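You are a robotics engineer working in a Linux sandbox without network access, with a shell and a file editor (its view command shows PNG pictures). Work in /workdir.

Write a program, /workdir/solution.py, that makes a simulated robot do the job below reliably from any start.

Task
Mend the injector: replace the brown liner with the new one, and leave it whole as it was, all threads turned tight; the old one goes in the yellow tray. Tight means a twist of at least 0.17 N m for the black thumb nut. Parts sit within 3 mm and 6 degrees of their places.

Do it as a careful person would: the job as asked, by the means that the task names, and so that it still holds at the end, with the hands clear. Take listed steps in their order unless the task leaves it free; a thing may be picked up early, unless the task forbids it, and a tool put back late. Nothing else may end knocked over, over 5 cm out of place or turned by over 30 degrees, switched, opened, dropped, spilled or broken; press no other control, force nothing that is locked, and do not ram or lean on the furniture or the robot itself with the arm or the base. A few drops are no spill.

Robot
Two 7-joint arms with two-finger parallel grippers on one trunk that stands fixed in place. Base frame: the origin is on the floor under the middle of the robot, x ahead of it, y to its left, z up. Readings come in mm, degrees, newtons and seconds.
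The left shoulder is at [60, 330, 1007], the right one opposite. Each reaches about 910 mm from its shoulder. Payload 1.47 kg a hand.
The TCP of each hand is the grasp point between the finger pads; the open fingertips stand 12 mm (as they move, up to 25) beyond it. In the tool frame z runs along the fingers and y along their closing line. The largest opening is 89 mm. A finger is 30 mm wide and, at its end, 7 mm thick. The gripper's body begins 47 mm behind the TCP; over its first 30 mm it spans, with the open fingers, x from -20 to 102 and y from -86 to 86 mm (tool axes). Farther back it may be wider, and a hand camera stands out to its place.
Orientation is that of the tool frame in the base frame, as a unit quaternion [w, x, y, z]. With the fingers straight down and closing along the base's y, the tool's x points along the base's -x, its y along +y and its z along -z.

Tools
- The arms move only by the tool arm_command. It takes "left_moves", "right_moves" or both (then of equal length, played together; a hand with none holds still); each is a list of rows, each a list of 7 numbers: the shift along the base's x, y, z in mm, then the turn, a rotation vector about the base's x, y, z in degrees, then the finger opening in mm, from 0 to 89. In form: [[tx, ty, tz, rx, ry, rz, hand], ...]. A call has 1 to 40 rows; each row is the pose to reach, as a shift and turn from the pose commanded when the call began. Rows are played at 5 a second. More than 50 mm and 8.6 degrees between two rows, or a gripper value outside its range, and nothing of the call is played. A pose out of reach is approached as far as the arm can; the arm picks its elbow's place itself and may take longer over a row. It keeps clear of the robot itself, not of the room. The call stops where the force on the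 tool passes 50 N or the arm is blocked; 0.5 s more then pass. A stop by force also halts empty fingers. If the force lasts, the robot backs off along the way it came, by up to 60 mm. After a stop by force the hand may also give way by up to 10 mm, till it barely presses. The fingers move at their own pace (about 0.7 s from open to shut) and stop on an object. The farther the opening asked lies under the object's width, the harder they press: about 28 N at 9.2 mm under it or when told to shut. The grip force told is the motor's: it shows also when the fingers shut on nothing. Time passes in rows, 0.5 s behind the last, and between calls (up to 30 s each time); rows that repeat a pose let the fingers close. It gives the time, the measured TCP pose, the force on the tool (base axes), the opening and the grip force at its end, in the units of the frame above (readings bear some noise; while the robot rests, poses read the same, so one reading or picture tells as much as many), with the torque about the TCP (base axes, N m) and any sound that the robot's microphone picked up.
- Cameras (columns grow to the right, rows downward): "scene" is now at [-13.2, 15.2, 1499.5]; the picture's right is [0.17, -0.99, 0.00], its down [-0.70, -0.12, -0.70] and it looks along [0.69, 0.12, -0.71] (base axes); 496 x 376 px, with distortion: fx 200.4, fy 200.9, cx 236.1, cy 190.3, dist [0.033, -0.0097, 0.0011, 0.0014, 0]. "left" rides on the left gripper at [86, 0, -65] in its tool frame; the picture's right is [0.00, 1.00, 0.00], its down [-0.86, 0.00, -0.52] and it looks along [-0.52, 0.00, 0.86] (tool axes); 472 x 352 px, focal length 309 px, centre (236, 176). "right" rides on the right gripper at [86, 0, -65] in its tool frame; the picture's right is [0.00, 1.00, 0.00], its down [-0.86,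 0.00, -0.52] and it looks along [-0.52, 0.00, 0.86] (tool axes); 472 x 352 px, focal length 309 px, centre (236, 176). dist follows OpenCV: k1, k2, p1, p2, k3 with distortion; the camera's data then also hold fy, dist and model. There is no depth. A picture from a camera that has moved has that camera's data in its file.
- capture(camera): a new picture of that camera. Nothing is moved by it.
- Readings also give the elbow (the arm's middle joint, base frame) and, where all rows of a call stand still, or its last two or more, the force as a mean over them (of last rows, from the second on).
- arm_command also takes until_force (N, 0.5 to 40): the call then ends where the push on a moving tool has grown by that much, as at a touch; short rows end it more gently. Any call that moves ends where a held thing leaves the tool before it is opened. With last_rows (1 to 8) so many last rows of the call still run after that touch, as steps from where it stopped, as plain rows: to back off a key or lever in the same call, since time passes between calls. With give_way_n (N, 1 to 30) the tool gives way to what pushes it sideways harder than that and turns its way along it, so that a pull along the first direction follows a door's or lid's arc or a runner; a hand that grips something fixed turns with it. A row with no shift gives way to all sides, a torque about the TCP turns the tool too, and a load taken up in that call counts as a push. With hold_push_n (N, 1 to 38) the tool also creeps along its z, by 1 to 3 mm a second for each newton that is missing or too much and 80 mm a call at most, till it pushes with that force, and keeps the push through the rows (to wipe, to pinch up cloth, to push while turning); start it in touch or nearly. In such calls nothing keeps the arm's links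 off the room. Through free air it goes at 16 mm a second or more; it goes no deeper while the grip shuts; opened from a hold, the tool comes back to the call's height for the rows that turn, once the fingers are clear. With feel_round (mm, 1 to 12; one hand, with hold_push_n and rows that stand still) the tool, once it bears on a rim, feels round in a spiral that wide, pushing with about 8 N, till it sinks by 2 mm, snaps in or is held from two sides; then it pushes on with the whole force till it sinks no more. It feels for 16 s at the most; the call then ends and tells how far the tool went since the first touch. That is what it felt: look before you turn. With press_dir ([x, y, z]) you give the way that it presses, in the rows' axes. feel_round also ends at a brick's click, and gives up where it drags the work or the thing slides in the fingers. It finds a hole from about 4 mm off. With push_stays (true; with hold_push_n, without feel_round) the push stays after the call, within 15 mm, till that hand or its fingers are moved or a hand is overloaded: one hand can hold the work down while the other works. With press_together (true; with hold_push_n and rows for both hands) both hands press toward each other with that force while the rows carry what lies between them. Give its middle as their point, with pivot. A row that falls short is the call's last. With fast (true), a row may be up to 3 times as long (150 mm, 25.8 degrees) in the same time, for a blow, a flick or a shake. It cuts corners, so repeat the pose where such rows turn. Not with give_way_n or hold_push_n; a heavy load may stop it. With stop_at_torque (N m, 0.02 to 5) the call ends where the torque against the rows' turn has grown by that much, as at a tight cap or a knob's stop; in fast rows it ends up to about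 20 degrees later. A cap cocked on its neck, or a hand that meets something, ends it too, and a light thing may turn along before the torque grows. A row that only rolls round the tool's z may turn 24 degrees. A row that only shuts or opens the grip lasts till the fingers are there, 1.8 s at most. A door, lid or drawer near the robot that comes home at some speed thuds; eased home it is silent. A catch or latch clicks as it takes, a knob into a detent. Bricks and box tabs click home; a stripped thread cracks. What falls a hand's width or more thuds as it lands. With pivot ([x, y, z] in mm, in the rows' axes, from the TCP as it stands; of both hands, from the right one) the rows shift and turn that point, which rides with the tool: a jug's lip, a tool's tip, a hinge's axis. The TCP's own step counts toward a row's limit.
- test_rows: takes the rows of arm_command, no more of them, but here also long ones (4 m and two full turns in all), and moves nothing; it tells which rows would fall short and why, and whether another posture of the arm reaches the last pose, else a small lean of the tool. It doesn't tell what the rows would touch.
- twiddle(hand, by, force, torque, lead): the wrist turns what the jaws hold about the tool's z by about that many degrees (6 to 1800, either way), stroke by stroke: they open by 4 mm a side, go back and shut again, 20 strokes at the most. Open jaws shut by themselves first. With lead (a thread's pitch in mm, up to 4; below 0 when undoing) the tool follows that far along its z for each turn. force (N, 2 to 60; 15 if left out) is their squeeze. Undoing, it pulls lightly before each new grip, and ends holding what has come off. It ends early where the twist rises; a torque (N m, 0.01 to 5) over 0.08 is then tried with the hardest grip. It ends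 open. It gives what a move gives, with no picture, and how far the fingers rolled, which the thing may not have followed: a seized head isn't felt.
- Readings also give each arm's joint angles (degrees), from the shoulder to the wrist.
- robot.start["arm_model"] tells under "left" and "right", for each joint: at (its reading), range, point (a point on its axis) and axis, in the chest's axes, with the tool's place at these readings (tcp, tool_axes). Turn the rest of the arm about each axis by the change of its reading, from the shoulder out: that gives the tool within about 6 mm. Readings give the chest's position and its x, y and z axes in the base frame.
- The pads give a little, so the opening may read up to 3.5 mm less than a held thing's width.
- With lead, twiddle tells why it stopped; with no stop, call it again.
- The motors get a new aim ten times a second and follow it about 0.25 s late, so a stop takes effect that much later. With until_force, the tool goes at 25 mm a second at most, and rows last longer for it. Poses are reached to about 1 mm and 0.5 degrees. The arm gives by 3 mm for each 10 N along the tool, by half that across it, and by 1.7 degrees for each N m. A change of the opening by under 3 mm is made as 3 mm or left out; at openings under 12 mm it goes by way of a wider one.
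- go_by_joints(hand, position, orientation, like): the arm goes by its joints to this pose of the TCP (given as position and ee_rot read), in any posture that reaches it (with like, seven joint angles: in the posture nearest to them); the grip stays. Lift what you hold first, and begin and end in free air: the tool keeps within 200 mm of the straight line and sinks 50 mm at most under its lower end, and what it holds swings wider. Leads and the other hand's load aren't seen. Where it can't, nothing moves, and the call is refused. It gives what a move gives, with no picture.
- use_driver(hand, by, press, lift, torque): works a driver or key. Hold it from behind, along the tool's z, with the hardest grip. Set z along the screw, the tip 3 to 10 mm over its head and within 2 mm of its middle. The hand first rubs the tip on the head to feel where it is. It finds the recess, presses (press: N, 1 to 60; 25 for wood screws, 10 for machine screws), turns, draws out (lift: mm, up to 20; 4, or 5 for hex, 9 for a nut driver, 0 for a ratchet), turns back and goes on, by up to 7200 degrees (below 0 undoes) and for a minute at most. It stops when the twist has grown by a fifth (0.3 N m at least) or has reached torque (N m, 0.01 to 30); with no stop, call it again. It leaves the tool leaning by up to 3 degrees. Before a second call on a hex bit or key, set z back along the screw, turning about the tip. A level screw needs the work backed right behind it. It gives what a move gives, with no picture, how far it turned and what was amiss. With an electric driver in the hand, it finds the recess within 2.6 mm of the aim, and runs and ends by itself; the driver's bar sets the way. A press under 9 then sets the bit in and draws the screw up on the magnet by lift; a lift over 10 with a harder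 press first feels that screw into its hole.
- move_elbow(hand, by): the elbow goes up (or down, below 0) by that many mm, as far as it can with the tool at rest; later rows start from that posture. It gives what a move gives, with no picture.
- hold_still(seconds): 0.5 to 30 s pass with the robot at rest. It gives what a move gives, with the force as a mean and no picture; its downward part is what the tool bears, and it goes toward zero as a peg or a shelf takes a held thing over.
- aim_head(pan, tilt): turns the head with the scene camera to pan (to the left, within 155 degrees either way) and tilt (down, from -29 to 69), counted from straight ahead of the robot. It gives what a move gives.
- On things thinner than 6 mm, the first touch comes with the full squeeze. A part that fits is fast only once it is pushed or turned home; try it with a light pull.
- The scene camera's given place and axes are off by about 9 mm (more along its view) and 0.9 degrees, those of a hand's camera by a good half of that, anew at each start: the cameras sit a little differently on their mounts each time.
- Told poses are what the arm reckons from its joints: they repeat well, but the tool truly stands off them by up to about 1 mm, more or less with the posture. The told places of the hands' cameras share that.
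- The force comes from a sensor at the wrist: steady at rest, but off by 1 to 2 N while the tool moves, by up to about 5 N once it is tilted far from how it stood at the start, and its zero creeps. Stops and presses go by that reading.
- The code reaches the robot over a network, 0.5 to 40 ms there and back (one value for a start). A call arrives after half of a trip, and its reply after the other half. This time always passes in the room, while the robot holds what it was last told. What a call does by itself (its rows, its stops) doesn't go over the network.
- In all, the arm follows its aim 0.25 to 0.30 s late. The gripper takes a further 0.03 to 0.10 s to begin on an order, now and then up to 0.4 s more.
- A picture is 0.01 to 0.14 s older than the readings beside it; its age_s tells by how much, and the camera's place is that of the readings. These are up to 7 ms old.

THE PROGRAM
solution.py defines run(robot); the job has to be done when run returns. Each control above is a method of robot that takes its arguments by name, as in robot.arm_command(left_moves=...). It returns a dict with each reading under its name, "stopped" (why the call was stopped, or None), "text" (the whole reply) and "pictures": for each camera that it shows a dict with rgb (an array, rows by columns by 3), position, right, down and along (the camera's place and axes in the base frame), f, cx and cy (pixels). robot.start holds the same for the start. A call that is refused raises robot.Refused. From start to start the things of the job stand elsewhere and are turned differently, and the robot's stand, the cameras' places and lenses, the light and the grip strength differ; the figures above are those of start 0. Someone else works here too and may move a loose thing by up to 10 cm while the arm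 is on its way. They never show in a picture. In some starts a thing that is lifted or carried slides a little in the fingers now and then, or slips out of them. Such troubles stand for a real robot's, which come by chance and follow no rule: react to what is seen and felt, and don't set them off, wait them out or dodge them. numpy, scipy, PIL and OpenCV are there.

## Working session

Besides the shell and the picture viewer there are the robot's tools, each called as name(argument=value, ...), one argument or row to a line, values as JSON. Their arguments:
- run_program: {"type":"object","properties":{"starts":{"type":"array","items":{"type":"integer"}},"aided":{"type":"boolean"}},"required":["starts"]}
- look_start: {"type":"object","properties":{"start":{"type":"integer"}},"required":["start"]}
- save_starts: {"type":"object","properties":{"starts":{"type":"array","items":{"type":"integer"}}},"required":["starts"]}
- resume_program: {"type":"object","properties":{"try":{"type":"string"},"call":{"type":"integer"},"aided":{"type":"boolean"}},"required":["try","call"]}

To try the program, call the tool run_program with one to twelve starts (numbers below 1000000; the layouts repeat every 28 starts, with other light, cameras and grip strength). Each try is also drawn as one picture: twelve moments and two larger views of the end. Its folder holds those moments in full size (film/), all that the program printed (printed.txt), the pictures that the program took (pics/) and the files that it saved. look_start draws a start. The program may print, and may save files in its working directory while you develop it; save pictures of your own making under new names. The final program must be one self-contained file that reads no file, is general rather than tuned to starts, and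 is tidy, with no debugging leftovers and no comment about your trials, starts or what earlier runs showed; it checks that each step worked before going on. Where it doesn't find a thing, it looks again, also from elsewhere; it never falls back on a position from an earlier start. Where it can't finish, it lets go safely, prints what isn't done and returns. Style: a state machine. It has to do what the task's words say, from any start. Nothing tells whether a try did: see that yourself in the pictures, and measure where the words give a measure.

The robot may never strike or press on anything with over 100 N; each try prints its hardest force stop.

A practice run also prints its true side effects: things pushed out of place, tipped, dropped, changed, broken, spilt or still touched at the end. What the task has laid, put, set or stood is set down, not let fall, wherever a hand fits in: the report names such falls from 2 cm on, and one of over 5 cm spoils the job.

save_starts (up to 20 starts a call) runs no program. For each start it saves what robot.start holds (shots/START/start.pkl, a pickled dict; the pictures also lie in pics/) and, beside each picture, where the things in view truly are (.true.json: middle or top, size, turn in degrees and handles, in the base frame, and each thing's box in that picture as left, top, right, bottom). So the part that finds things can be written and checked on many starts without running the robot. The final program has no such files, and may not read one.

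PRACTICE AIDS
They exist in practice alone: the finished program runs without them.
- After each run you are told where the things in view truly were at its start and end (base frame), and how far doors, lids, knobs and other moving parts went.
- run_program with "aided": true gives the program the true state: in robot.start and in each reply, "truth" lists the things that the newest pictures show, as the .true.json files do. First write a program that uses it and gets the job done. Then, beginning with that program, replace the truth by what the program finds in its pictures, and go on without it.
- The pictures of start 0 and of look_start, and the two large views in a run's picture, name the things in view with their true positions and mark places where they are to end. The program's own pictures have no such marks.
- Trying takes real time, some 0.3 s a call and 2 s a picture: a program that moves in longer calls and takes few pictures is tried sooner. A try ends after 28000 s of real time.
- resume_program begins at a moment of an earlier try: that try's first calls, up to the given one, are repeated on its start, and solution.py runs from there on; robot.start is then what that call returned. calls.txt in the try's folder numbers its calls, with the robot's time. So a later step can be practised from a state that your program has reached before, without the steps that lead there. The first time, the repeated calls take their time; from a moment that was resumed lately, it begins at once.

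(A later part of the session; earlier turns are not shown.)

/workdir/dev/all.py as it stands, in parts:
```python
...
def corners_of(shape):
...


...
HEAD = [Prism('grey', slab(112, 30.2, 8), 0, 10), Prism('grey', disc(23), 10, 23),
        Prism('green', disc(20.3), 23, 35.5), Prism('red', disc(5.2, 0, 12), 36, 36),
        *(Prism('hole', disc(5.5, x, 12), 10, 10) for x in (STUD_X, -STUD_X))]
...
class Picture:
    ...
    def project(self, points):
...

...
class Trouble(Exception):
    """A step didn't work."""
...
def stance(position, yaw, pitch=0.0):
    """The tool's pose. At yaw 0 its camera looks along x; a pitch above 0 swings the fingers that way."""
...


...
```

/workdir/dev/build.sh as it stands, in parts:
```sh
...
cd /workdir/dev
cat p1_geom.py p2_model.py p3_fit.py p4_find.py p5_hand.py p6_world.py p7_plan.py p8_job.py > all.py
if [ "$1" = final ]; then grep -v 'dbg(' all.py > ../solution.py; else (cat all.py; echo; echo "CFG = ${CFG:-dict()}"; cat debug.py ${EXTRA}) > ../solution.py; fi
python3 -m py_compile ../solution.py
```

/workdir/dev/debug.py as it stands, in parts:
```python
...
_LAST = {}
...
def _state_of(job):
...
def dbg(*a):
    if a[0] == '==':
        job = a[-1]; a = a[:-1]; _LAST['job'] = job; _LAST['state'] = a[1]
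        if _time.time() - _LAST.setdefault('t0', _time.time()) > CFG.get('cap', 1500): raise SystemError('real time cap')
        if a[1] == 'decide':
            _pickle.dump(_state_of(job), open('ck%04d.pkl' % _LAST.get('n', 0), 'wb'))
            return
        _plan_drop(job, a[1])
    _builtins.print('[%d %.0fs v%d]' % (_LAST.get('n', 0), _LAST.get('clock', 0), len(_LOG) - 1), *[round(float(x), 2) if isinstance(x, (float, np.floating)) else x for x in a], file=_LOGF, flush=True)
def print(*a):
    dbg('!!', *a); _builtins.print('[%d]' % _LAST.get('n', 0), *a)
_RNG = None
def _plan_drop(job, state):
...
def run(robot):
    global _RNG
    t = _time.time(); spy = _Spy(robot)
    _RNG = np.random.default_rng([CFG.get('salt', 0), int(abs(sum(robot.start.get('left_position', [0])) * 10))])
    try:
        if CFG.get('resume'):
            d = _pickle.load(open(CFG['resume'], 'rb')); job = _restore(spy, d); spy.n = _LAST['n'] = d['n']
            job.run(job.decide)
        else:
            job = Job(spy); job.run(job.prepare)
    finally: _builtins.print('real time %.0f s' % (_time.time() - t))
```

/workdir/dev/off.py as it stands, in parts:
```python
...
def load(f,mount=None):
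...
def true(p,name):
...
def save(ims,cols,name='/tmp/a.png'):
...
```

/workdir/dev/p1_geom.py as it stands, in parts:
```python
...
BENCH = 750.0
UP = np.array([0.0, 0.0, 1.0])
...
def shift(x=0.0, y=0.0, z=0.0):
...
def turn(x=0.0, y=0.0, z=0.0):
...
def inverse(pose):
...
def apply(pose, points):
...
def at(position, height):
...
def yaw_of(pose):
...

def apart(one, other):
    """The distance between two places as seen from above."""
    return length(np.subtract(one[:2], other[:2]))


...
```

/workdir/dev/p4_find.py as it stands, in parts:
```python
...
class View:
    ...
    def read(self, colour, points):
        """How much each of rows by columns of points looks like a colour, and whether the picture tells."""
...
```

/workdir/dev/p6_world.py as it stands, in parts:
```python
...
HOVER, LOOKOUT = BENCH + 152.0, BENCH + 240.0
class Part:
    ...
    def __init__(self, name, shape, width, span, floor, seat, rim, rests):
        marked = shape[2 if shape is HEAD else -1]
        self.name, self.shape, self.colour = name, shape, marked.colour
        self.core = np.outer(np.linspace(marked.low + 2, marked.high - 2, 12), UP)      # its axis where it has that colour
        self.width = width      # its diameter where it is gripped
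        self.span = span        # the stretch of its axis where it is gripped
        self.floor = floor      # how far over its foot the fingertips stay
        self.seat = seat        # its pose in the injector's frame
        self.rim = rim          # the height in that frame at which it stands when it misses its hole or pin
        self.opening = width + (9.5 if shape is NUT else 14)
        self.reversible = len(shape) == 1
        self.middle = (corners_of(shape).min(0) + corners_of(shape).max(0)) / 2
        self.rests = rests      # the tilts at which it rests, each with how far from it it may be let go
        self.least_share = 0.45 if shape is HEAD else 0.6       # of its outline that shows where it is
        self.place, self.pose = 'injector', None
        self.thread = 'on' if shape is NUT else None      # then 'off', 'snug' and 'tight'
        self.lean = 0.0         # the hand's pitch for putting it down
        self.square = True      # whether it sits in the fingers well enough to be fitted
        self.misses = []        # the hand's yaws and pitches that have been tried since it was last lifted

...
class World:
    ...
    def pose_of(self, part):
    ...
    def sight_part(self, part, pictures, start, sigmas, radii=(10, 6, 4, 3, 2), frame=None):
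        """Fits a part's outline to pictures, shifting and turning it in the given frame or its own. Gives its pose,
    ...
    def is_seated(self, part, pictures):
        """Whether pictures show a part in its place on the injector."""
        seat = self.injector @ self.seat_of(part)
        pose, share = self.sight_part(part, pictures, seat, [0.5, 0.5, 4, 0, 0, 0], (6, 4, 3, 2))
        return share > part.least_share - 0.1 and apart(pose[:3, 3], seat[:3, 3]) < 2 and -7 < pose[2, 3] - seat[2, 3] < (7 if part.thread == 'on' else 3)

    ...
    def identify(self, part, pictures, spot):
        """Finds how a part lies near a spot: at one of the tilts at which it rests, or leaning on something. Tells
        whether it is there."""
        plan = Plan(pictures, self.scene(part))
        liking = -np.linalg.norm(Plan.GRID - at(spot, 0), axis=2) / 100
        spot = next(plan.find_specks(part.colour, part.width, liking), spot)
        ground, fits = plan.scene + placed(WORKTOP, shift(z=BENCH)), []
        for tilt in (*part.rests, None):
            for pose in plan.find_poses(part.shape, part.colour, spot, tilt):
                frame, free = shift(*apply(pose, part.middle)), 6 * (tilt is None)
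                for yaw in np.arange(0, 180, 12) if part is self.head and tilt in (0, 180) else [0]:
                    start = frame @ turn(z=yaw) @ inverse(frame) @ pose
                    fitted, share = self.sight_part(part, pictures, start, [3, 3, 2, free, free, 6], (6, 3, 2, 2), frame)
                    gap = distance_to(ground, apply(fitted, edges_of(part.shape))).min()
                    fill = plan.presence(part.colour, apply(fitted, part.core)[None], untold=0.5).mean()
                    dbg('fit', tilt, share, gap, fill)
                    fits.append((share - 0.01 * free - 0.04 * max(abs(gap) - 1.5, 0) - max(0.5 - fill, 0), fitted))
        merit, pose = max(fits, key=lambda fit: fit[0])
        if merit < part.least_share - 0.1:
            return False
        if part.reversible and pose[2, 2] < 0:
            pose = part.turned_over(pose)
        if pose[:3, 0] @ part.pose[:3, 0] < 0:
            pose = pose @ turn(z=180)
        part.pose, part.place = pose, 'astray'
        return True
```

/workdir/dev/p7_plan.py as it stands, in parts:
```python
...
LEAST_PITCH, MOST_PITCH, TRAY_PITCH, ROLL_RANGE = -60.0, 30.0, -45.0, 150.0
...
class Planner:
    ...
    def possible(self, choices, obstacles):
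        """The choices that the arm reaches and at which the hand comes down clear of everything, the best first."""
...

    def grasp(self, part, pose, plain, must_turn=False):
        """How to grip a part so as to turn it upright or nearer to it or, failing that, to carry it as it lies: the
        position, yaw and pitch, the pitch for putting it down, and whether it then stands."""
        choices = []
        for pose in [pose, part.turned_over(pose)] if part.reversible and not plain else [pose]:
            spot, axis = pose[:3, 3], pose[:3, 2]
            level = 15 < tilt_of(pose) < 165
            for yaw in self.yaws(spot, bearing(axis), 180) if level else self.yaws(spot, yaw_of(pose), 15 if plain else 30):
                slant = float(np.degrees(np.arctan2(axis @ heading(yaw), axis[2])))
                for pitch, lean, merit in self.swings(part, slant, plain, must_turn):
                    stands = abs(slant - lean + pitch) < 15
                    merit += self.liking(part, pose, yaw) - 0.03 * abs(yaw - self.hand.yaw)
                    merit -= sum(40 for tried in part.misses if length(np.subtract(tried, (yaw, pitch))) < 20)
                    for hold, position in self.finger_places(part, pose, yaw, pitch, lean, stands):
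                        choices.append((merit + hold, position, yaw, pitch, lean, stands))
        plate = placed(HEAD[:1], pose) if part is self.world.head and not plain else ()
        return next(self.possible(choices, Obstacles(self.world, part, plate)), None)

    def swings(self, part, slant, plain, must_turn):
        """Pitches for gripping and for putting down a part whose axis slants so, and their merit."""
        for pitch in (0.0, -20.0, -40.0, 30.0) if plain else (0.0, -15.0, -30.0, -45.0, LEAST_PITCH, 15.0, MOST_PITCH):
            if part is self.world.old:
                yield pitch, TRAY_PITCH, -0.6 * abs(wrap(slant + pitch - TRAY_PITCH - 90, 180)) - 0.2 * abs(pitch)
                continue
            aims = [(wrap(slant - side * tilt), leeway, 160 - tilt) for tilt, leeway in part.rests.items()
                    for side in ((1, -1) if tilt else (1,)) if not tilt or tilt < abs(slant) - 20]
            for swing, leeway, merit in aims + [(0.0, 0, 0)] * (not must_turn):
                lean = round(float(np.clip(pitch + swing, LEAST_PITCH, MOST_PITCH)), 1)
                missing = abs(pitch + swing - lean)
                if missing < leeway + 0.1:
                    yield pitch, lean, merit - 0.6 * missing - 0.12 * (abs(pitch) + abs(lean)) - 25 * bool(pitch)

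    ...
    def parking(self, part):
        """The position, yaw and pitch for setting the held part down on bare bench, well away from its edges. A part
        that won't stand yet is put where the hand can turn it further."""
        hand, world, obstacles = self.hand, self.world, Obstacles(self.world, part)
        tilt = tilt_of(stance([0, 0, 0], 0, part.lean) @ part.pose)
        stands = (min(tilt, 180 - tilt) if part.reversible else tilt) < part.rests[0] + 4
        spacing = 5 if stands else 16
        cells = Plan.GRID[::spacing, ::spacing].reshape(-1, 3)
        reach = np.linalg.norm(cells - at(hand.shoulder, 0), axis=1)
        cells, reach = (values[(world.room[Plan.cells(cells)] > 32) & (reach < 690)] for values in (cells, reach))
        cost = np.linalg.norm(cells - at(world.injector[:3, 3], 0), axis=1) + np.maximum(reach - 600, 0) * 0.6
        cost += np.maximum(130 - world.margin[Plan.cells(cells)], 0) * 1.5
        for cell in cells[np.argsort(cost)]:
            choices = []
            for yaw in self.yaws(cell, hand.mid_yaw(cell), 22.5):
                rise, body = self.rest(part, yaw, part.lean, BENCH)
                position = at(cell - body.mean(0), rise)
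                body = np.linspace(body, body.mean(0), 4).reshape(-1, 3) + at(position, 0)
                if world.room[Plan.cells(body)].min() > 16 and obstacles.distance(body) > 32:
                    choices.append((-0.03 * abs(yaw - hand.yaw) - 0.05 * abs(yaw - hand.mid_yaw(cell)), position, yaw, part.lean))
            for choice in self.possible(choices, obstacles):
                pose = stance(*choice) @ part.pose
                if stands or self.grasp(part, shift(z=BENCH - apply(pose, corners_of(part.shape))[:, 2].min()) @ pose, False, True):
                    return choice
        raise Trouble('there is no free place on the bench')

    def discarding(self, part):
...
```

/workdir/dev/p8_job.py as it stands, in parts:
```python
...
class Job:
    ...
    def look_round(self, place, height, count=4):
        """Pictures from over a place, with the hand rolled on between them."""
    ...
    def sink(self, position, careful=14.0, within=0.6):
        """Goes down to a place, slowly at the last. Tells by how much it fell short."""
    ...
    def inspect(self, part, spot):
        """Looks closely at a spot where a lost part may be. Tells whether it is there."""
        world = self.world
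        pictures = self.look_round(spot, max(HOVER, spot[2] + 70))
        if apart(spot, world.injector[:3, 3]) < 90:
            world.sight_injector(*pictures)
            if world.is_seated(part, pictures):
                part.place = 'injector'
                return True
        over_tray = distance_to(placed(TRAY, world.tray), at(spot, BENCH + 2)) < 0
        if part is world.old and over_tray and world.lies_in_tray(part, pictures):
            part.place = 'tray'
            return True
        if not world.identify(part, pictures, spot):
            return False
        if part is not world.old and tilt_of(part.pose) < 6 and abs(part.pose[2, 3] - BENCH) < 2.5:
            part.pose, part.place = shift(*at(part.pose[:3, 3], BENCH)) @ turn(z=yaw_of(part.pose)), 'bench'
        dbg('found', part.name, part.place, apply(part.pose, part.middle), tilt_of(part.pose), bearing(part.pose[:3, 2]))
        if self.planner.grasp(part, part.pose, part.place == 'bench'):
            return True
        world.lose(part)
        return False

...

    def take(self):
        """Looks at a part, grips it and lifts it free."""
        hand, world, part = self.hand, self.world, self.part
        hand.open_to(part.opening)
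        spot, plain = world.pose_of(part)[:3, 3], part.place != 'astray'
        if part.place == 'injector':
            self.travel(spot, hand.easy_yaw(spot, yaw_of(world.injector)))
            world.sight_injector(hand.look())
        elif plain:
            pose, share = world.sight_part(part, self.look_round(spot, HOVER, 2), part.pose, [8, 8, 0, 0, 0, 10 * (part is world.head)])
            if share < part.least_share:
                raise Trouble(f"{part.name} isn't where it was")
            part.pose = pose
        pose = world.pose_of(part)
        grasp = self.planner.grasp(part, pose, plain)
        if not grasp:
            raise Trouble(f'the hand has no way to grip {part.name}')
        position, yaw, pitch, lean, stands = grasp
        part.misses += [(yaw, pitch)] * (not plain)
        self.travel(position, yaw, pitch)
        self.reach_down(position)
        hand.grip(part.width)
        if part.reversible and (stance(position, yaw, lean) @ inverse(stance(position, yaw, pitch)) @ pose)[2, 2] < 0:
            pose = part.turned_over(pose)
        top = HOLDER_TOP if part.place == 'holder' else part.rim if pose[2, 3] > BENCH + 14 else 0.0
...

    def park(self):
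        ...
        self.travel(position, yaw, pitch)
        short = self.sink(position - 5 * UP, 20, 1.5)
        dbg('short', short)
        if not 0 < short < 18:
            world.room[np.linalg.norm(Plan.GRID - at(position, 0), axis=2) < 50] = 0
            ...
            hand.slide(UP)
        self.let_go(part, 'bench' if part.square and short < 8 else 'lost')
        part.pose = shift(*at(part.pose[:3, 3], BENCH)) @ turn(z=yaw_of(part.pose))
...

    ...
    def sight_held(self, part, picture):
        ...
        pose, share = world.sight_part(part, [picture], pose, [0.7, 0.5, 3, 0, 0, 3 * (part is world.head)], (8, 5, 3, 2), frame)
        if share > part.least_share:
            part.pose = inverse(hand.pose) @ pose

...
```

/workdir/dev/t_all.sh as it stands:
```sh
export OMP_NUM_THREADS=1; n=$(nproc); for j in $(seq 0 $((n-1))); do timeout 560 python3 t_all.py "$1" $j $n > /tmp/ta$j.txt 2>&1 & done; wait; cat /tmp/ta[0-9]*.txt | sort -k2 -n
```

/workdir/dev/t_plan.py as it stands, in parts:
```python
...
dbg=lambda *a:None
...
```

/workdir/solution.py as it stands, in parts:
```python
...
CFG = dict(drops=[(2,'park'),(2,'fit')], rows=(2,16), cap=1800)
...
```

```bash
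cd /workdir/dev; python3 - <<'EOF'
p='p6_world.py'; s=open(p).read()
s=s.replace("self.least_share = 0.45 if shape is HEAD else 0.6 ","self.least_share = 0.35 if shape is HEAD else 0.5 ")
s=s.replace("return share > part.least_share - 0.1 and","return share > part.least_share and")
s=s.replace("if merit < part.least_share - 0.1:","if merit < part.least_share:")
open(p,'w').write(s)
p='p8_job.py'; s=open(p).read()
old=s[s.index("        elif plain:\n            pose, share"):s.index("        pose = world.pose_of(part)\n        grasp =")]
new="""        elif plain:
            self.sight_standing(part)
"""
s=s.replace(old,new)
s=s.replace('''    def take(self):
''','''    def sight_standing(self, part):
        """Looks at a standing part from two sides or, if that leaves a doubt, from four."""
        for count, doubt in ((2, 0.1), (4, 0.0)):
            pictures = self.look_round(part.pose[:3, 3], HOVER, count)
            pose, share = self.world.sight_part(part, pictures, part.pose, [8, 8, 0, 0, 0, 10 * (part is self.world.head)])
            if share > part.least_share + doubt:
                part.pose = pose
                return
        raise Trouble(f"{part.name} isn't where it was")

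    def take(self):
''')
s=s.replace("        if share > part.least_share:\n            part.pose = inverse(hand.pose) @ pose","        if share > part.least_share + 0.1:\n            part.pose = inverse(hand.pose) @ pose")
s=s.replace("short = self.sink(position - 5 * UP, 20, 1.5)","short = self.sink(position - 9 * UP, 24, 1.5)")
s=s.replace("if not 0 < short < 18:","if not 0 < short < 22:").replace("part.square and short < 8 else","part.square and short < 12 else")
open(p,'w').write(s)
p='p7_plan.py'; s=open(p).read()
s=s.replace('''    def grasp(self, part, pose, plain, must_turn=False):
        """How to grip a part so as to turn it upright or nearer to it or, failing that, to carry it as it lies: the
        position, yaw and pitch, the pitch for putting it down, and whether it then stands."""''','''    def grasp(self, part, pose, plain, must_gain=False):
        """How to grip a plainly standing part with an upright hand, or another so as to turn it upright or nearer to it
        or, failing that, to carry it as it is: the position, yaw and pitch, the pitch for putting it down, and whether
        it then stands."""''')
s=s.replace("self.swings(part, slant, plain, must_turn)","self.swings(part, slant, plain, must_gain)").replace("def swings(self, part, slant, plain, must_turn)","def swings(self, part, slant, plain, must_gain)").replace("* (not must_turn)","* (not must_gain)")
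s=s.replace("""        for pitch in (0.0, -20.0, -40.0, 30.0) if plain else (0.0, -15.0, -30.0, -45.0, LEAST_PITCH, 15.0, MOST_PITCH):
""","""        leaning = (-15.0, -30.0, -45.0, LEAST_PITCH, 15.0, MOST_PITCH) if not plain else () if must_gain else (-20.0, -40.0, MOST_PITCH)
        for pitch in (0.0, *leaning):
""")
old=s[s.index("            for choice in self.possible(choices, obstacles):\n                pose = stance(*choice)"):s.index("        raise Trouble('there is no free place")]
new="""            for choice in self.possible(choices, obstacles):
                pose = stance(*choice) @ part.pose
                pose = upright(pose) if stands else shift(z=BENCH - apply(pose, corners_of(part.shape))[:, 2].min()) @ pose
                if part.square or self.grasp(part, pose, stands, True):
                    return choice
"""
s=s.replace(old,new)
s=s.replace("""A part
        that won't stand yet is put where the hand can turn it further.""","""A part
        that doesn't sit squarely in the fingers is put where the hand can get a better grip on it.""")
open(p,'w').write(s)
p='p1_geom.py'; s=open(p).read()
s=s.replace('''def apart(one, other):''','''def upright(pose):
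    """The pose of standing on the bench at that place."""
    return shift(*at(pose[:3, 3], BENCH)) @ turn(z=yaw_of(pose))


def apart(one, other):''')
open(p,'w').write(s)
p='p8_job.py'; s=open(p).read()
s=s.replace("shift(*at(part.pose[:3, 3], BENCH)) @ turn(z=yaw_of(part.pose))","upright(part.pose)")
open(p,'w').write(s)
p='debug.py'; s=open(p).read()
s=s.replace("""    dbg('!!', *a); _builtins.print('[%d]' % _LAST.get('n', 0), *a)""","""    dbg('!!', *a)
    if a[0].startswith(('The inj', 'Not done')): _builtins.print(a[0][:60])""")
s=s.replace("    finally: _builtins.print('real time %.0f s' % (_time.time() - t))","    finally: dbg('real time %.0f s' % (_time.time() - t))")
s=s.replace("""            _pickle.dump(_state_of(job), open('ck%04d.pkl' % _LAST.get('n', 0), 'wb'))
""","""            _pickle.dump(_state_of(job), open('ck%04d.pkl' % _LAST.get('n', 0), 'wb'))
            if CFG.get('until') and eval(CFG['until'], dict(w=job.world, left=_LAST.get('wanted'))): raise SystemExit
""")
s=s.replace("""    finally: dbg('real""","""    except SystemExit: _builtins.print('enough')
    finally: dbg('real""")
open(p,'w').write(s)
EOF
grep -n "upright(\|must_turn" p*.py; sed -i 's/part.place,part.pose,part.lean=.hand.,inverse(stance(pos,yaw,pitch))@pose,lean/&; part.square=stands and (part is w.new or plain and not pitch)/' t_plan.py; export OMP_NUM_THREADS=1; timeout 500 python3 t_head.py 9 2>&1 | cut -c1-80;  CFG="dict(drops=[(2,'park')]+[(2,'fit')]*5, rows=(3,18), cap=2400, until='w.old.place==\"tray\" and w.head.place==\"injector\"')" ./build.sh
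```

```text
p1_geom.py:70:def upright(pose):
p7_plan.py:157:                pose = upright(pose) if stands else shift(z=BENCH - apply(pose, corners_of(part.shape))[:, 2].min()) @ pose
p8_job.py:203:            part.pose, part.place = upright(part.pose), 'bench'
p8_job.py:402:        part.pose = upright(part.pose)
start 9 back 866.0 inj [575.77 119.97 750.  ]
parked [600. 270. 750.]
    0>0 0>-60 ok 3s r468 d35 
    NOGRASP 0s r537 d13 [(-23, -45, 'grey/finger@0'), (-23, -30, 'grey/finger@0'
    -60>30 ok 1s r546 d16 
    0>-60 ok 1s r489 d23 
    -15>-15 -30>30 ok 2s r493 d38 
    0>-60 ok 1s r509 d12 
    0>-60 ok 1s r481 d28 
    0>-60 ok 1s r544 d27 
    NOGRASP 0s r508 d11 [(-145, -45, 'grey/finger@0'), (-145, -30, 'steel/body@0
    -60>30 ok 1s r549 d10 
```

run_program(
  starts=[61,63,65,70,84,86,87,90,92,94,97,99],
  aided=true,
)

```text
start 61: the program ran to its end; ended at 630 s after 328 calls; force stops 0; side effects: none; picture: runs/023_start61/film.png
truly, at the start (base frame, mm): injector body middle [549.0, 16.0, 799.0], turned -120.0 degrees; new liner middle [631.0, 223.0, 793.0], turned -82.0 degrees; injector head middle [549.0, 16.0, 844.0], turned -120.0 degrees; black thumb nut middle [571.0, 55.0, 846.0], turned -120.0 degrees; black thumb nut middle [526.0, -23.0, 846.0], turned -120.0 degrees; split scrap top [642.0, -209.0, 754.0], turned -83.0 degrees; yellow tray middle [642.0, -209.0, 762.0], turned -83.0 degrees; liner holder middle [631.0, 223.0, 767.0], turned -82.0 degrees
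truly, at the end (base frame, mm): injector body middle [549.0, 16.0, 799.0], turned -120.0 degrees; injector head middle [549.0, 16.0, 844.0], turned -120.0 degrees; black thumb nut middle [621.0, 120.0, 760.0], turned 137.0 degrees; black thumb nut middle [560.0, 150.0, 760.0], turned 163.0 degrees; brown liner middle [655.0, -211.0, 757.0], turned -88.0 degrees; split scrap top [642.0, -210.0, 754.0], turned -83.0 degrees; liner holder middle [631.0, 223.0, 767.0], turned -82.0 degrees; yellow tray middle [642.0, -210.0, 762.0], turned -83.0 degrees; vial cap middle [854.0, -143.0, 782.0], turned -90.0 degrees; sample vial middle [854.0, -143.0, 768.0], turned -90.0 degrees; injector leaflet middle [889.0, 187.0, 883.0], turned -88.0 degrees; preparation rack middle [890.0, -150.0, 761.0], turned -90.0 degrees; headspace cap middle [855.0, -260.0, 821.0], turned -90.0 degrees; headspace vial middle [855.0, -260.0, 787.0], turned -90.0 degrees
enough

start 63: the program ran to its end; ended at 983 s after 526 calls; force stops 0; side effects: none; picture: runs/023_start63/film.png
truly, at the start (base frame, mm): injector body middle [573.0, 80.0, 799.0], turned -35.0 degrees; new liner middle [618.0, 262.0, 793.0], turned -97.0 degrees; injector head middle [573.0, 80.0, 844.0], turned -35.0 degrees; black thumb nut middle [536.0, 106.0, 846.0], turned -35.0 degrees; black thumb nut middle [610.0, 54.0, 846.0], turned -35.0 degrees; split scrap top [640.0, -175.0, 754.0], turned -77.0 degrees; liner holder middle [618.0, 262.0, 767.0], turned -97.0 degrees; yellow tray middle [640.0, -175.0, 762.0], turned -77.0 degrees
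truly, at the end (base frame, mm): injector body middle [574.0, 79.0, 799.0], turned -35.0 degrees; injector head middle [479.0, -28.0, 765.0], turned -3.0 degrees; black thumb nut middle [640.0, 161.0, 760.0], turned -114.0 degrees; black thumb nut middle [559.0, -55.0, 761.0], turned 91.0 degrees; brown liner middle [653.0, -176.0, 757.0], turned -85.0 degrees; split scrap top [640.0, -175.0, 754.0], turned -77.0 degrees; liner holder middle [618.0, 262.0, 767.0], turned -97.0 degrees
Not done: the first thumb nut is not in its place; the secon

start 65: the program ran to its end; ended at 599 s after 295 calls; force stops 0; side effects: none; picture: runs/023_start65/film.png
truly, at the start (base frame, mm): injector body middle [576.0, 119.0, 799.0], turned -69.0 degrees; new liner middle [670.0, 362.0, 793.0], turned -82.0 degrees; injector head middle [576.0, 119.0, 844.0], turned -69.0 degrees; black thumb nut middle [560.0, 161.0, 846.0], turned -69.0 degrees; black thumb nut middle [592.0, 77.0, 846.0], turned -69.0 degrees; split scrap top [626.0, -100.0, 754.0], turned -82.0 degrees; yellow tray middle [626.0, -100.0, 762.0], turned -82.0 degrees; liner holder middle [670.0, 362.0, 767.0], turned -82.0 degrees
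truly, at the end (base frame, mm): injector body middle [576.0, 119.0, 799.0], turned -69.0 degrees; injector head middle [576.0, 118.0, 844.0], turned -69.0 degrees; black thumb nut middle [660.0, 190.0, 760.0], turned 94.0 degrees; black thumb nut middle [600.0, 261.0, 760.0], turned -142.0 degrees; brown liner middle [637.0, -98.0, 757.0], turned 96.0 degrees; split scrap top [626.0, -101.0, 754.0], turned -82.0 degrees; yellow tray middle [626.0, -101.0, 762.0], turned -82.0 degrees; liner holder middle [670.0, 362.0, 767.0], turned -82.0 degrees; vial cap middle [904.0, 7.0, 782.0], turned -90.0 degrees; preparation rack middle [940.0, 0.0, 761.0], turned -90.0 degrees; headspace vial middle [905.0, -110.0, 787.0], turned -90.0 degrees
enough

start 70: the program ran to its end; ended at 592 s after 297 calls; force stops 0; side effects: none; picture: runs/023_start70/film.png
truly, at the start (base frame, mm): injector body middle [661.0, -52.0, 799.0], turned -78.0 degrees; new liner middle [704.0, 227.0, 793.0], turned -102.0 degrees; injector head middle [661.0, -52.0, 844.0], turned -78.0 degrees; black thumb nut middle [652.0, -8.0, 846.0], turned -78.0 degrees; black thumb nut middle [671.0, -96.0, 846.0], turned -78.0 degrees; split scrap top [750.0, -224.0, 754.0], turned -105.0 degrees; liner holder middle [704.0, 227.0, 767.0], turned -102.0 degrees; yellow tray middle [750.0, -224.0, 762.0], turned -105.0 degrees
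truly, at the end (base frame, mm): injector body middle [612.0, -22.0, 799.0], turned -78.0 degrees; injector head middle [613.0, -22.0, 844.0], turned -78.0 degrees; black thumb nut middle [592.0, 178.0, 763.0], turned -12.0 degrees; black thumb nut middle [701.0, 81.0, 760.0], turned -175.0 degrees; brown liner middle [760.0, -232.0, 757.0], turned 51.0 degrees; split scrap top [751.0, -225.0, 754.0], turned -105.0 degrees; yellow tray middle [751.0, -225.0, 762.0], turned -105.0 degrees; liner holder middle [704.0, 227.0, 767.0], turned -102.0 degrees; injector leaflet middle [993.0, 166.0, 883.0], turned -94.0 degrees; preparation rack middle [990.0, -150.0, 761.0], turned -90.0 degrees; headspace vial middle [955.0, -260.0, 787.0], turned -90.0 degrees
truly, parts that move: vortex cup slides from 0 (shut) to 3 (open) mm: -0 at the start, -0 to -0 on the way, -0 at the end
enough

start 84: the program ran to its end; ended at 783 s after 392 calls; force stops 0; side effects: none; picture: runs/023_start84/film.png
truly, at the start (base frame, mm): injector body middle [670.0, 250.0, 799.0], turned -100.0 degrees; new liner middle [742.0, 424.0, 793.0], turned -76.0 degrees; injector head middle [670.0, 250.0, 844.0], turned -100.0 degrees; black thumb nut middle [678.0, 294.0, 846.0], turned -100.0 degrees; black thumb nut middle [662.0, 206.0, 846.0], turned -100.0 degrees; split scrap top [714.0, 18.0, 754.0], turned -89.0 degrees
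truly, at the end (base frame, mm): injector body middle [670.0, 250.0, 799.0], turned -100.0 degrees; injector head middle [663.0, 383.0, 763.0], turned 45.0 degrees; black thumb nut middle [670.0, 350.0, 763.0], turned -152.0 degrees; black thumb nut middle [650.0, 129.0, 760.0], turned -41.0 degrees; split scrap top [714.0, 18.0, 754.0], turned -89.0 degrees
Not done: the first thumb nut is not in its place; the secon

start 86: the program ran to its end; ended at 503 s after 255 calls; force stops 0; side effects: none; picture: runs/023_start86/film.png
truly, at the start (base frame, mm): injector body middle [733.0, 204.0, 799.0], turned -91.0 degrees; new liner middle [681.0, 358.0, 793.0], turned -94.0 degrees; injector head middle [733.0, 204.0, 844.0], turned -91.0 degrees; black thumb nut middle [733.0, 249.0, 846.0], turned -91.0 degrees; black thumb nut middle [732.0, 159.0, 846.0], turned -91.0 degrees; split scrap top [645.0, -85.0, 754.0], turned -84.0 degrees; yellow tray middle [645.0, -85.0, 762.0], turned -84.0 degrees; liner holder middle [681.0, 358.0, 767.0], turned -94.0 degrees
truly, at the end (base frame, mm): injector body middle [733.0, 204.0, 799.0], turned -91.0 degrees; injector head middle [732.0, 204.0, 844.0], turned -91.0 degrees; black thumb nut middle [620.0, 199.0, 760.0], turned -102.0 degrees; black thumb nut middle [620.0, 260.0, 760.0], turned -84.0 degrees; brown liner middle [658.0, -85.0, 757.0], turned 100.0 degrees; split scrap top [645.0, -85.0, 754.0], turned -84.0 degrees; liner holder middle [681.0, 358.0, 767.0], turned -94.0 degrees; injector leaflet middle [930.0, 334.0, 883.0], turned -84.0 degrees; preparation rack middle [940.0, 0.0, 761.0], turned -90.0 degrees; yellow tray middle [645.0, -85.0, 762.0], turned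 -84.0 degrees; headspace cap middle [905.0, -110.0, 821.0], turned -90.0 degrees; headspace vial middle [905.0, -110.0, 787.0], turned -90.0 degrees; headspace vial middle [913.0, -162.0, 787.0], turned -90.0 degrees
enough

start 87: the program ran to its end; ended at 733 s after 367 calls; force stops 0; side effects: none; picture: runs/023_start87/film.png
truly, at the start (base frame, mm): injector body middle [567.0, 80.0, 799.0], turned -83.0 degrees; new liner middle [683.0, 311.0, 793.0], turned -95.0 degrees; injector head middle [567.0, 80.0, 844.0], turned -83.0 degrees; black thumb nut middle [561.0, 125.0, 846.0], turned -83.0 degrees; black thumb nut middle [572.0, 36.0, 846.0], turned -83.0 degrees; split scrap top [643.0, -135.0, 754.0], turned -94.0 degrees; yellow tray middle [643.0, -135.0, 762.0], turned -94.0 degrees
truly, at the end (base frame, mm): injector body middle [566.0, 81.0, 799.0], turned -83.0 degrees; injector head middle [566.0, 81.0, 844.0], turned -84.0 degrees; black thumb nut middle [600.0, 210.0, 760.0], turned -140.0 degrees; black thumb nut middle [669.0, 86.0, 760.0], turned 46.0 degrees; brown liner middle [657.0, -134.0, 757.0], turned 81.0 degrees; split scrap top [644.0, -135.0, 754.0], turned -94.0 degrees; yellow tray middle [644.0, -135.0, 762.0], turned -94.0 degrees; liner holder middle [683.0, 311.0, 767.0], turned -95.0 degrees; vial cap middle [904.0, -101.0, 782.0], turned -90.0 degrees; sample vial middle [904.0, -101.0, 768.0], turned -90.0 degrees; headspace cap middle [905.0, -160.0, 821.0], turned -90.0 degrees; preparation rack middle [940.0, -50.0, 761.0], turned -90.0 degrees; headspace vial middle [905.0, -160.0, 787.0], turned -90.0 degrees
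enough

start 90: the program ran to its end; ended at 686 s after 350 calls; force stops 0; side effects: none; picture: runs/023_start90/film.png
truly, at the start (base frame, mm): injector body middle [520.0, 132.0, 799.0], turned -51.0 degrees; new liner middle [598.0, 370.0, 793.0], turned -81.0 degrees; injector head middle [520.0, 132.0, 844.0], turned -51.0 degrees; black thumb nut middle [492.0, 166.0, 846.0], turned -51.0 degrees; black thumb nut middle [549.0, 97.0, 846.0], turned -51.0 degrees; split scrap top [571.0, -70.0, 754.0], turned -85.0 degrees; yellow tray middle [571.0, -70.0, 762.0], turned -85.0 degrees; liner holder middle [598.0, 370.0, 767.0], turned -81.0 degrees
truly, at the end (base frame, mm): injector body middle [520.0, 132.0, 799.0], turned -51.0 degrees; injector head middle [520.0, 133.0, 844.0], turned -51.0 degrees; black thumb nut middle [591.0, 210.0, 760.0], turned -133.0 degrees; black thumb nut middle [642.0, 160.0, 760.0], turned -159.0 degrees; brown liner middle [585.0, -74.0, 757.0], turned 67.0 degrees; split scrap top [572.0, -70.0, 754.0], turned -85.0 degrees; yellow tray middle [572.0, -70.0, 762.0], turned -85.0 degrees; liner holder middle [597.0, 370.0, 767.0], turned -81.0 degrees; vial cap middle [804.0, 50.0, 782.0], turned -90.0 degrees; sample vial middle [804.0, 50.0, 768.0], turned -90.0 degrees; vial cap middle [804.0, 7.0, 782.0], turned -90.0 degrees; injector leaflet middle [818.0, 338.0, 883.0], turned -85.0 degrees; vial cap middle [847.0, -7.0, 782.0], turned -90.0 degrees; preparation rack middle [840.0, 0.0, 761.0], turned -90.0 degrees; headspace cap middle [805.0, -110.0, 821.0], turned -90.0 degrees; sample vial middle [847.0, -7.0, 768.0], turned -90.0 degrees
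enough

start 92: the program ran to its end; ended at 711 s after 363 calls; force stops 0; side effects: none; picture: runs/023_start92/film.png
truly, at the start (base frame, mm): injector body middle [549.0, 195.0, 799.0], turned -63.0 degrees; new liner middle [640.0, 364.0, 793.0], turned -101.0 degrees; injector head middle [549.0, 195.0, 844.0], turned -63.0 degrees; black thumb nut middle [529.0, 235.0, 846.0], turned -63.0 degrees; black thumb nut middle [569.0, 154.0, 846.0], turned -63.0 degrees; split scrap top [614.0, -70.0, 754.0], turned -100.0 degrees; yellow tray middle [614.0, -70.0, 762.0], turned -100.0 degrees; liner holder middle [640.0, 364.0, 767.0], turned -101.0 degrees
truly, at the end (base frame, mm): injector body middle [549.0, 195.0, 799.0], turned -63.0 degrees; injector head middle [688.0, 236.0, 765.0], turned -51.0 degrees; black thumb nut middle [610.0, 89.0, 760.0], turned 136.0 degrees; brown liner middle [627.0, -73.0, 757.0], turned -96.0 degrees; split scrap top [613.0, -71.0, 754.0], turned -100.0 degrees; liner holder middle [640.0, 364.0, 767.0], turned -101.0 degrees
Not done: the first thumb nut is not in its place; the secon

start 94: the program ran to its end; ended at 764 s after 386 calls; force stops 0; side effects: none; picture: runs/023_start94/film.png
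truly, at the start (base frame, mm): injector body middle [582.0, 39.0, 799.0], turned -55.0 degrees; new liner middle [592.0, 268.0, 793.0], turned -109.0 degrees; injector head middle [582.0, 39.0, 844.0], turned -55.0 degrees; black thumb nut middle [556.0, 76.0, 846.0], turned -55.0 degrees; black thumb nut middle [608.0, 2.0, 846.0], turned -55.0 degrees; split scrap top [581.0, -136.0, 754.0], turned -98.0 degrees; yellow tray middle [581.0, -136.0, 762.0], turned -98.0 degrees; liner holder middle [592.0, 268.0, 767.0], turned -109.0 degrees; headspace cap middle [805.0, -210.0, 821.0], turned -90.0 degrees
truly, at the end (base frame, mm): injector body middle [582.0, 40.0, 799.0], turned -55.0 degrees; injector head middle [488.0, 52.0, 769.0], turned -105.0 degrees; black thumb nut middle [489.0, -23.0, 761.0], turned -17.0 degrees; black thumb nut middle [543.0, 146.0, 760.0], turned 170.0 degrees; brown liner middle [595.0, -140.0, 757.0], turned 79.0 degrees; split scrap top [581.0, -136.0, 754.0], turned -98.0 degrees; liner holder middle [592.0, 268.0, 767.0], turned -109.0 degrees
Not done: the first thumb nut is not in its place; the secon

start 97: the program ran to its end; ended at 856 s after 436 calls; force stops 0; side effects: none; picture: runs/023_start97/film.png
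truly, at the start (base frame, mm): injector body middle [609.0, 43.0, 799.0], turned -115.0 degrees; new liner middle [582.0, 202.0, 793.0], turned -96.0 degrees; injector head middle [609.0, 43.0, 844.0], turned -115.0 degrees; black thumb nut middle [627.0, 84.0, 846.0], turned -115.0 degrees; black thumb nut middle [590.0, 3.0, 846.0], turned -115.0 degrees; split scrap top [584.0, -238.0, 754.0], turned -115.0 degrees; yellow tray middle [584.0, -238.0, 762.0], turned -115.0 degrees; liner holder middle [582.0, 202.0, 767.0], turned -96.0 degrees; headspace cap middle [805.0, -260.0, 821.0], turned -90.0 degrees
truly, at the end (base frame, mm): injector body middle [642.0, 118.0, 799.0], turned -128.0 degrees; injector head middle [599.0, 39.0, 839.0], turned 71.0 degrees; black thumb nut middle [504.0, 107.0, 760.0], turned -62.0 degrees; black thumb nut middle [501.0, 149.0, 760.0], turned -64.0 degrees; split scrap top [584.0, -239.0, 754.0], turned -115.0 degrees; liner holder middle [590.0, 233.0, 767.0], turned -70.0 degrees
truly, parts that move: fn key slides from 0 (shut) to 3 (open) mm: -0 at the start, -0 to -0 on the way, -0 at the end; ctrl key slides from 0 (shut) to 3 (open) mm: -0 at the start, -0 to -0 on the way, -0 at the end; space key slides from 0 (shut) to 3 (open) mm: -0 at the start, -0 to -0 on the way, -0 at the end
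Not done: the first thumb nut is not in its place; the secon

start 99: the program ran to its end; ended at 582 s after 297 calls; force stops 0; side effects: none; picture: runs/023_start99/film.png
truly, at the start (base frame, mm): injector body middle [586.0, 48.0, 799.0], turned -106.0 degrees; new liner middle [559.0, 276.0, 793.0], turned -72.0 degrees; injector head middle [586.0, 48.0, 844.0], turned -106.0 degrees; black thumb nut middle [598.0, 91.0, 846.0], turned -106.0 degrees; black thumb nut middle [574.0, 4.0, 846.0], turned -106.0 degrees; split scrap top [521.0, -156.0, 754.0], turned -127.0 degrees; yellow tray middle [521.0, -156.0, 762.0], turned -127.0 degrees; liner holder middle [559.0, 276.0, 767.0], turned -72.0 degrees
truly, at the end (base frame, mm): injector body middle [586.0, 48.0, 799.0], turned -106.0 degrees; injector head middle [587.0, 48.0, 844.0], turned -106.0 degrees; black thumb nut middle [500.0, 129.0, 760.0], turned 159.0 degrees; black thumb nut middle [601.0, 170.0, 760.0], turned -157.0 degrees; split scrap top [521.0, -155.0, 754.0], turned -126.0 degrees; yellow tray middle [521.0, -155.0, 762.0], turned -126.0 degrees; liner holder middle [560.0, 276.0, 767.0], turned -72.0 degrees; vial cap middle [804.0, -93.0, 782.0], turned -90.0 degrees; sample vial middle [804.0, -93.0, 768.0], turned -90.0 degrees; vial cap middle [847.0, -107.0, 782.0], turned -90.0 degrees; preparation rack middle [840.0, -100.0, 761.0], turned -90.0 degrees; sample vial middle [847.0, -107.0, 768.0], turned -90.0 degrees; injector leaflet middle [881.0, 235.0, 883.0], turned -92.0 degrees; headspace vial middle [805.0, -210.0, 787.0], turned -90.0 degrees; headspace vial middle [813.0, -262.0, 787.0], turned -90.0 degrees
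enough
```

```bash
cd /workdir/dev; cat > sum.sh <<'EOF'
#!/bin/bash
# sum.sh RUN [starts] : drops, finds and troubles of each start
r=$1; shift
for d in $(if [ $# = 0 ]; then ls -d /workdir/runs/${r}_start*; else for s in $@; do echo /workdir/runs/${r}_start$s; done; fi); do echo "${d##*start}: $(grep 'found\|!!' $d/log.txt | sed 's/^\[\([0-9]*\) [0-9]*s v\([0-9]*\)\]/\1v\2/; s/the //g; s/it slipped out of fingers/slip/; s/!! //; s/found //; s/\.[0-9]*//g; s/  */ /g' | cut -c1-70 | tr '\n' '|')"; done
EOF
./sum.sh 023
```

```text
61: 110v13 park: slip|129v21 head bench [655 -24 768 ] 0 0|232v36 fit: slip|251v44 head bench [654 -26 768 ] 0 0|264v46 fit: slip|283v54 head bench [614 -26 768 ] 0 0|308v61 fit: slip|
63: 107v13 park: slip|126v21 head bench [628 -41 768 ] 0 0|197v30 fit: new liner isn't seen in its place|256v48 take: fingers shut to 12 mm instead of 22|276v56 head bench [684 -54 768 ] 0 0|317v66 head bench [600 -69 768 ] 0 0|331v68 fit: slip|350v76 head astray [609 -41 772] 25 -31|385v84 head bench [630 -49 768 ] 0 0|405v90 fit: slip|424v98 head bench [628 -46 768 ] 0 0|445v104 fit: slip|523v140 search: head isn't where hand can get at it|526v140 Not done: first thumb nut is not in its place; second thumb nu|
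65: 113v13 park: slip|132v21 head astray [653 142 775] 13 19|168v29 head bench [710 100 768 ] 0 0|275v45 fit: slip|
70: 121v16 park: slip|140v24 head bench [602 127 768 ] 0 0|243v39 fit: slip|262v47 head bench [676 53 768 ] 0 0|278v49 fit: slip|
84: 115v13 park: slip|134v21 head bench [657 348 768 ] 0 0|236v36 fit: slip|255v44 head astray [668 287 849] 52 -132|290v52 head bench [640 469 768 ] 0 0|304v54 fit: slip|389v94 search: head isn't where hand can get at it|392v94 Not done: first thumb nut is not in its place; second thumb nut|
86: 114v13 park: slip|133v21 head bench [614 114 768 ] 0 0|235v37 fit: slip|
87: 112v13 park: slip|131v21 head bench [682 181 768 ] 0 0|233v36 fit: slip|294v64 head astray [641 148 777] 10 109|330v72 head bench [699 150 768 ] 0 0|347v75 fit: slip|
90: 114v13 park: slip|134v21 head bench [496 275 768 ] 0 0|229v36 take: fingers shut to 11 mm instead of 22|249v44 head bench [445 287 768 ] 0 0|265v46 fit: slip|284v54 head bench [463 248 768 ] 0 0|297v56 fit: slip|316v64 head bench [463 247 768 ] 0 0|330v66 fit: slip|
92: 106v13 park: slip|125v21 head bench [629 206 768 ] 0 0|224v36 fit: slip|243v44 head bench [639 211 768 ] 0 0|257v46 fit: slip|361v94 search: head isn't where hand can get at it|363v94 Not done: first thumb nut is not in its place; second thumb nut|
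94: 115v13 park: slip|134v21 head bench [475 141 768 ] 0 0|242v40 fit: slip|261v48 head bench [488 126 768 ] 0 0|282v54 fit: slip|383v102 search: head isn't where hand can get at it|386v102 Not done: first thumb nut is not in its place; second thumb nu|
97: 112v13 park: slip|131v21 head astray [543 25 780] 0 -105|167v29 head bench [469 -0 768 ] 0 0|288v45 fit: a pose is out of reach|308v49 fit: slip|367v77 head astray [595 69 840] 180 165|375v81 head astray [586 83 827] 180 81|433v109 search: head isn't where hand can get at it|436v109 Not done: first thumb nut is not in its place; second thumb nu|
99: 112v13 park: slip|131v21 head bench [723 143 768 ] 0 0|260v44 head bench [660 200 768 ] 0 0|276v47 fit: slip|
```

```bash
cd /workdir/dev; cat > t_see.py <<'EOF'
exec(open('/workdir/dev/off.py').read())
# t_see.py run:v[:name] ... crops round the true part in four pictures ending at v
ims=[]
for a in sys.argv[1:]:
    run,v,*n=a.split(':'); v=int(v); name=n[0] if n else 'injector head'
    ps=[load(f'/workdir/runs/{run}/v{k:03d}.pkl') for k in range(v-3,v+1)]
    ts=[t for p in ps for t in true(p,name)]; t=ts[-1]; print(run,v,t['centre'],'yaw',t['yaw'],'tilt',t['tilt'])
    for p in ps:
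        c=np.clip(p.project(np.array(t['centre'],float)),0,[471,351]); x,y=int(c[0]),int(c[1])
        ims.append(cv2.resize(np.pad(p.rgb.astype('u1'),((120,120),(120,120),(0,0)))[y:y+240,x:x+240],None,fx=1.2,fy=1.2,interpolation=cv2.INTER_CUBIC))
save(ims,4)
EOF
for a in "63 445" "84 304" "92 257" "94 282"; do set -- $a; echo "== $1"; awk "/^\[$2 /,/search: /" ../runs/023_start$1/log.txt | grep "speck\|fit \|found\|choice" | awk '$4!="fit" || $6>0.3' | cut -c1-90 | head -9; done
```

```text
== 63
[456 858s v108] speck [480. -44. 766.] 0.36 -0.15
[464 869s v112] speck [480. -42. 766.] 0.51 -0.02
[464 869s v112] fit None 0.48 -5.23 0.86
[474 896s v116] speck [480. -46. 766.] 0.35 -0.15
[482 907s v120] speck [478. -36. 759.] 0.72 -0.15
[507 948s v132] speck [480. -40. 766.] 0.55 -0.15
[523 971s v140] !! search: the head isn't found where the hand can get at it
== 84
[315 642s v58] speck [674. 372. 766.] 0.45 -0.04
[323 652s v62] speck [674. 372. 766.] 0.5 -0.0
[332 675s v66] speck [672. 380. 753.] 0.72 -0.03
[348 699s v74] speck [676. 372. 766.] 0.34 -0.04
[356 710s v78] speck [680. 354. 753.] 0.28 -0.06
[364 722s v82] speck [674. 372. 766.] 0.52 -0.19
[381 758s v90] speck [674. 374. 766.] 0.5 -0.04
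[389 771s v94] speck [676. 372. 766.] 0.33 -0.04
[389 771s v94] !! search: the head isn't found where the hand can get at it
== 92
[269 532s v50] speck [698. 244. 774.] 0.43 -0.07
[277 543s v54] speck [698. 244. 766.] 0.53 -0.0
[286 563s v58] speck [698. 244. 774.] 0.32 -0.07
[303 590s v66] speck [712. 234. 753.] 0.52 -0.08
[311 602s v70] speck [700. 244. 766.] 0.53 -0.16
[311 602s v70] speck [674. 264. 792.] 0.38 -0.06
[319 622s v74] speck [696. 246. 774.] 0.52 -0.28
[328 644s v78] speck [710. 226. 753.] 0.49 -0.07
[328 644s v78] speck [680. 264. 782.] 0.37 -0.07
== 94
[316 611s v70] speck [478.  62. 766.] 0.42 -0.11
[334 650s v78] speck [476.  44. 753.] 0.6 -0.11
[342 663s v82] fit None 0.61 -0.24 0.24
[342 663s v82] speck [484.  90. 782.] 0.48 -0.11
[350 683s v86] speck [494. 134. 804.] 0.28 -0.13
[358 704s v90] speck [476.  60. 766.] 0.27 -0.76
[383 752s v102] !! search: the head isn't found where the hand can get at it
```

```bash
cd /workdir/dev; python3 t_see.py 023_start63:112 023_start84:62 023_start92:54 023_start94:82
```

```text
023_start63 112 [479.0, -28.0, 765.0] yaw -3.0 tilt 90
023_start84 62 [663.0, 383.0, 763.0] yaw 45.0 tilt 100
023_start92 54 [688.0, 236.0, 765.0] yaw -51.0 tilt 90
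023_start94 82 [488.0, 52.0, 769.0] yaw -105.0 tilt 128
```

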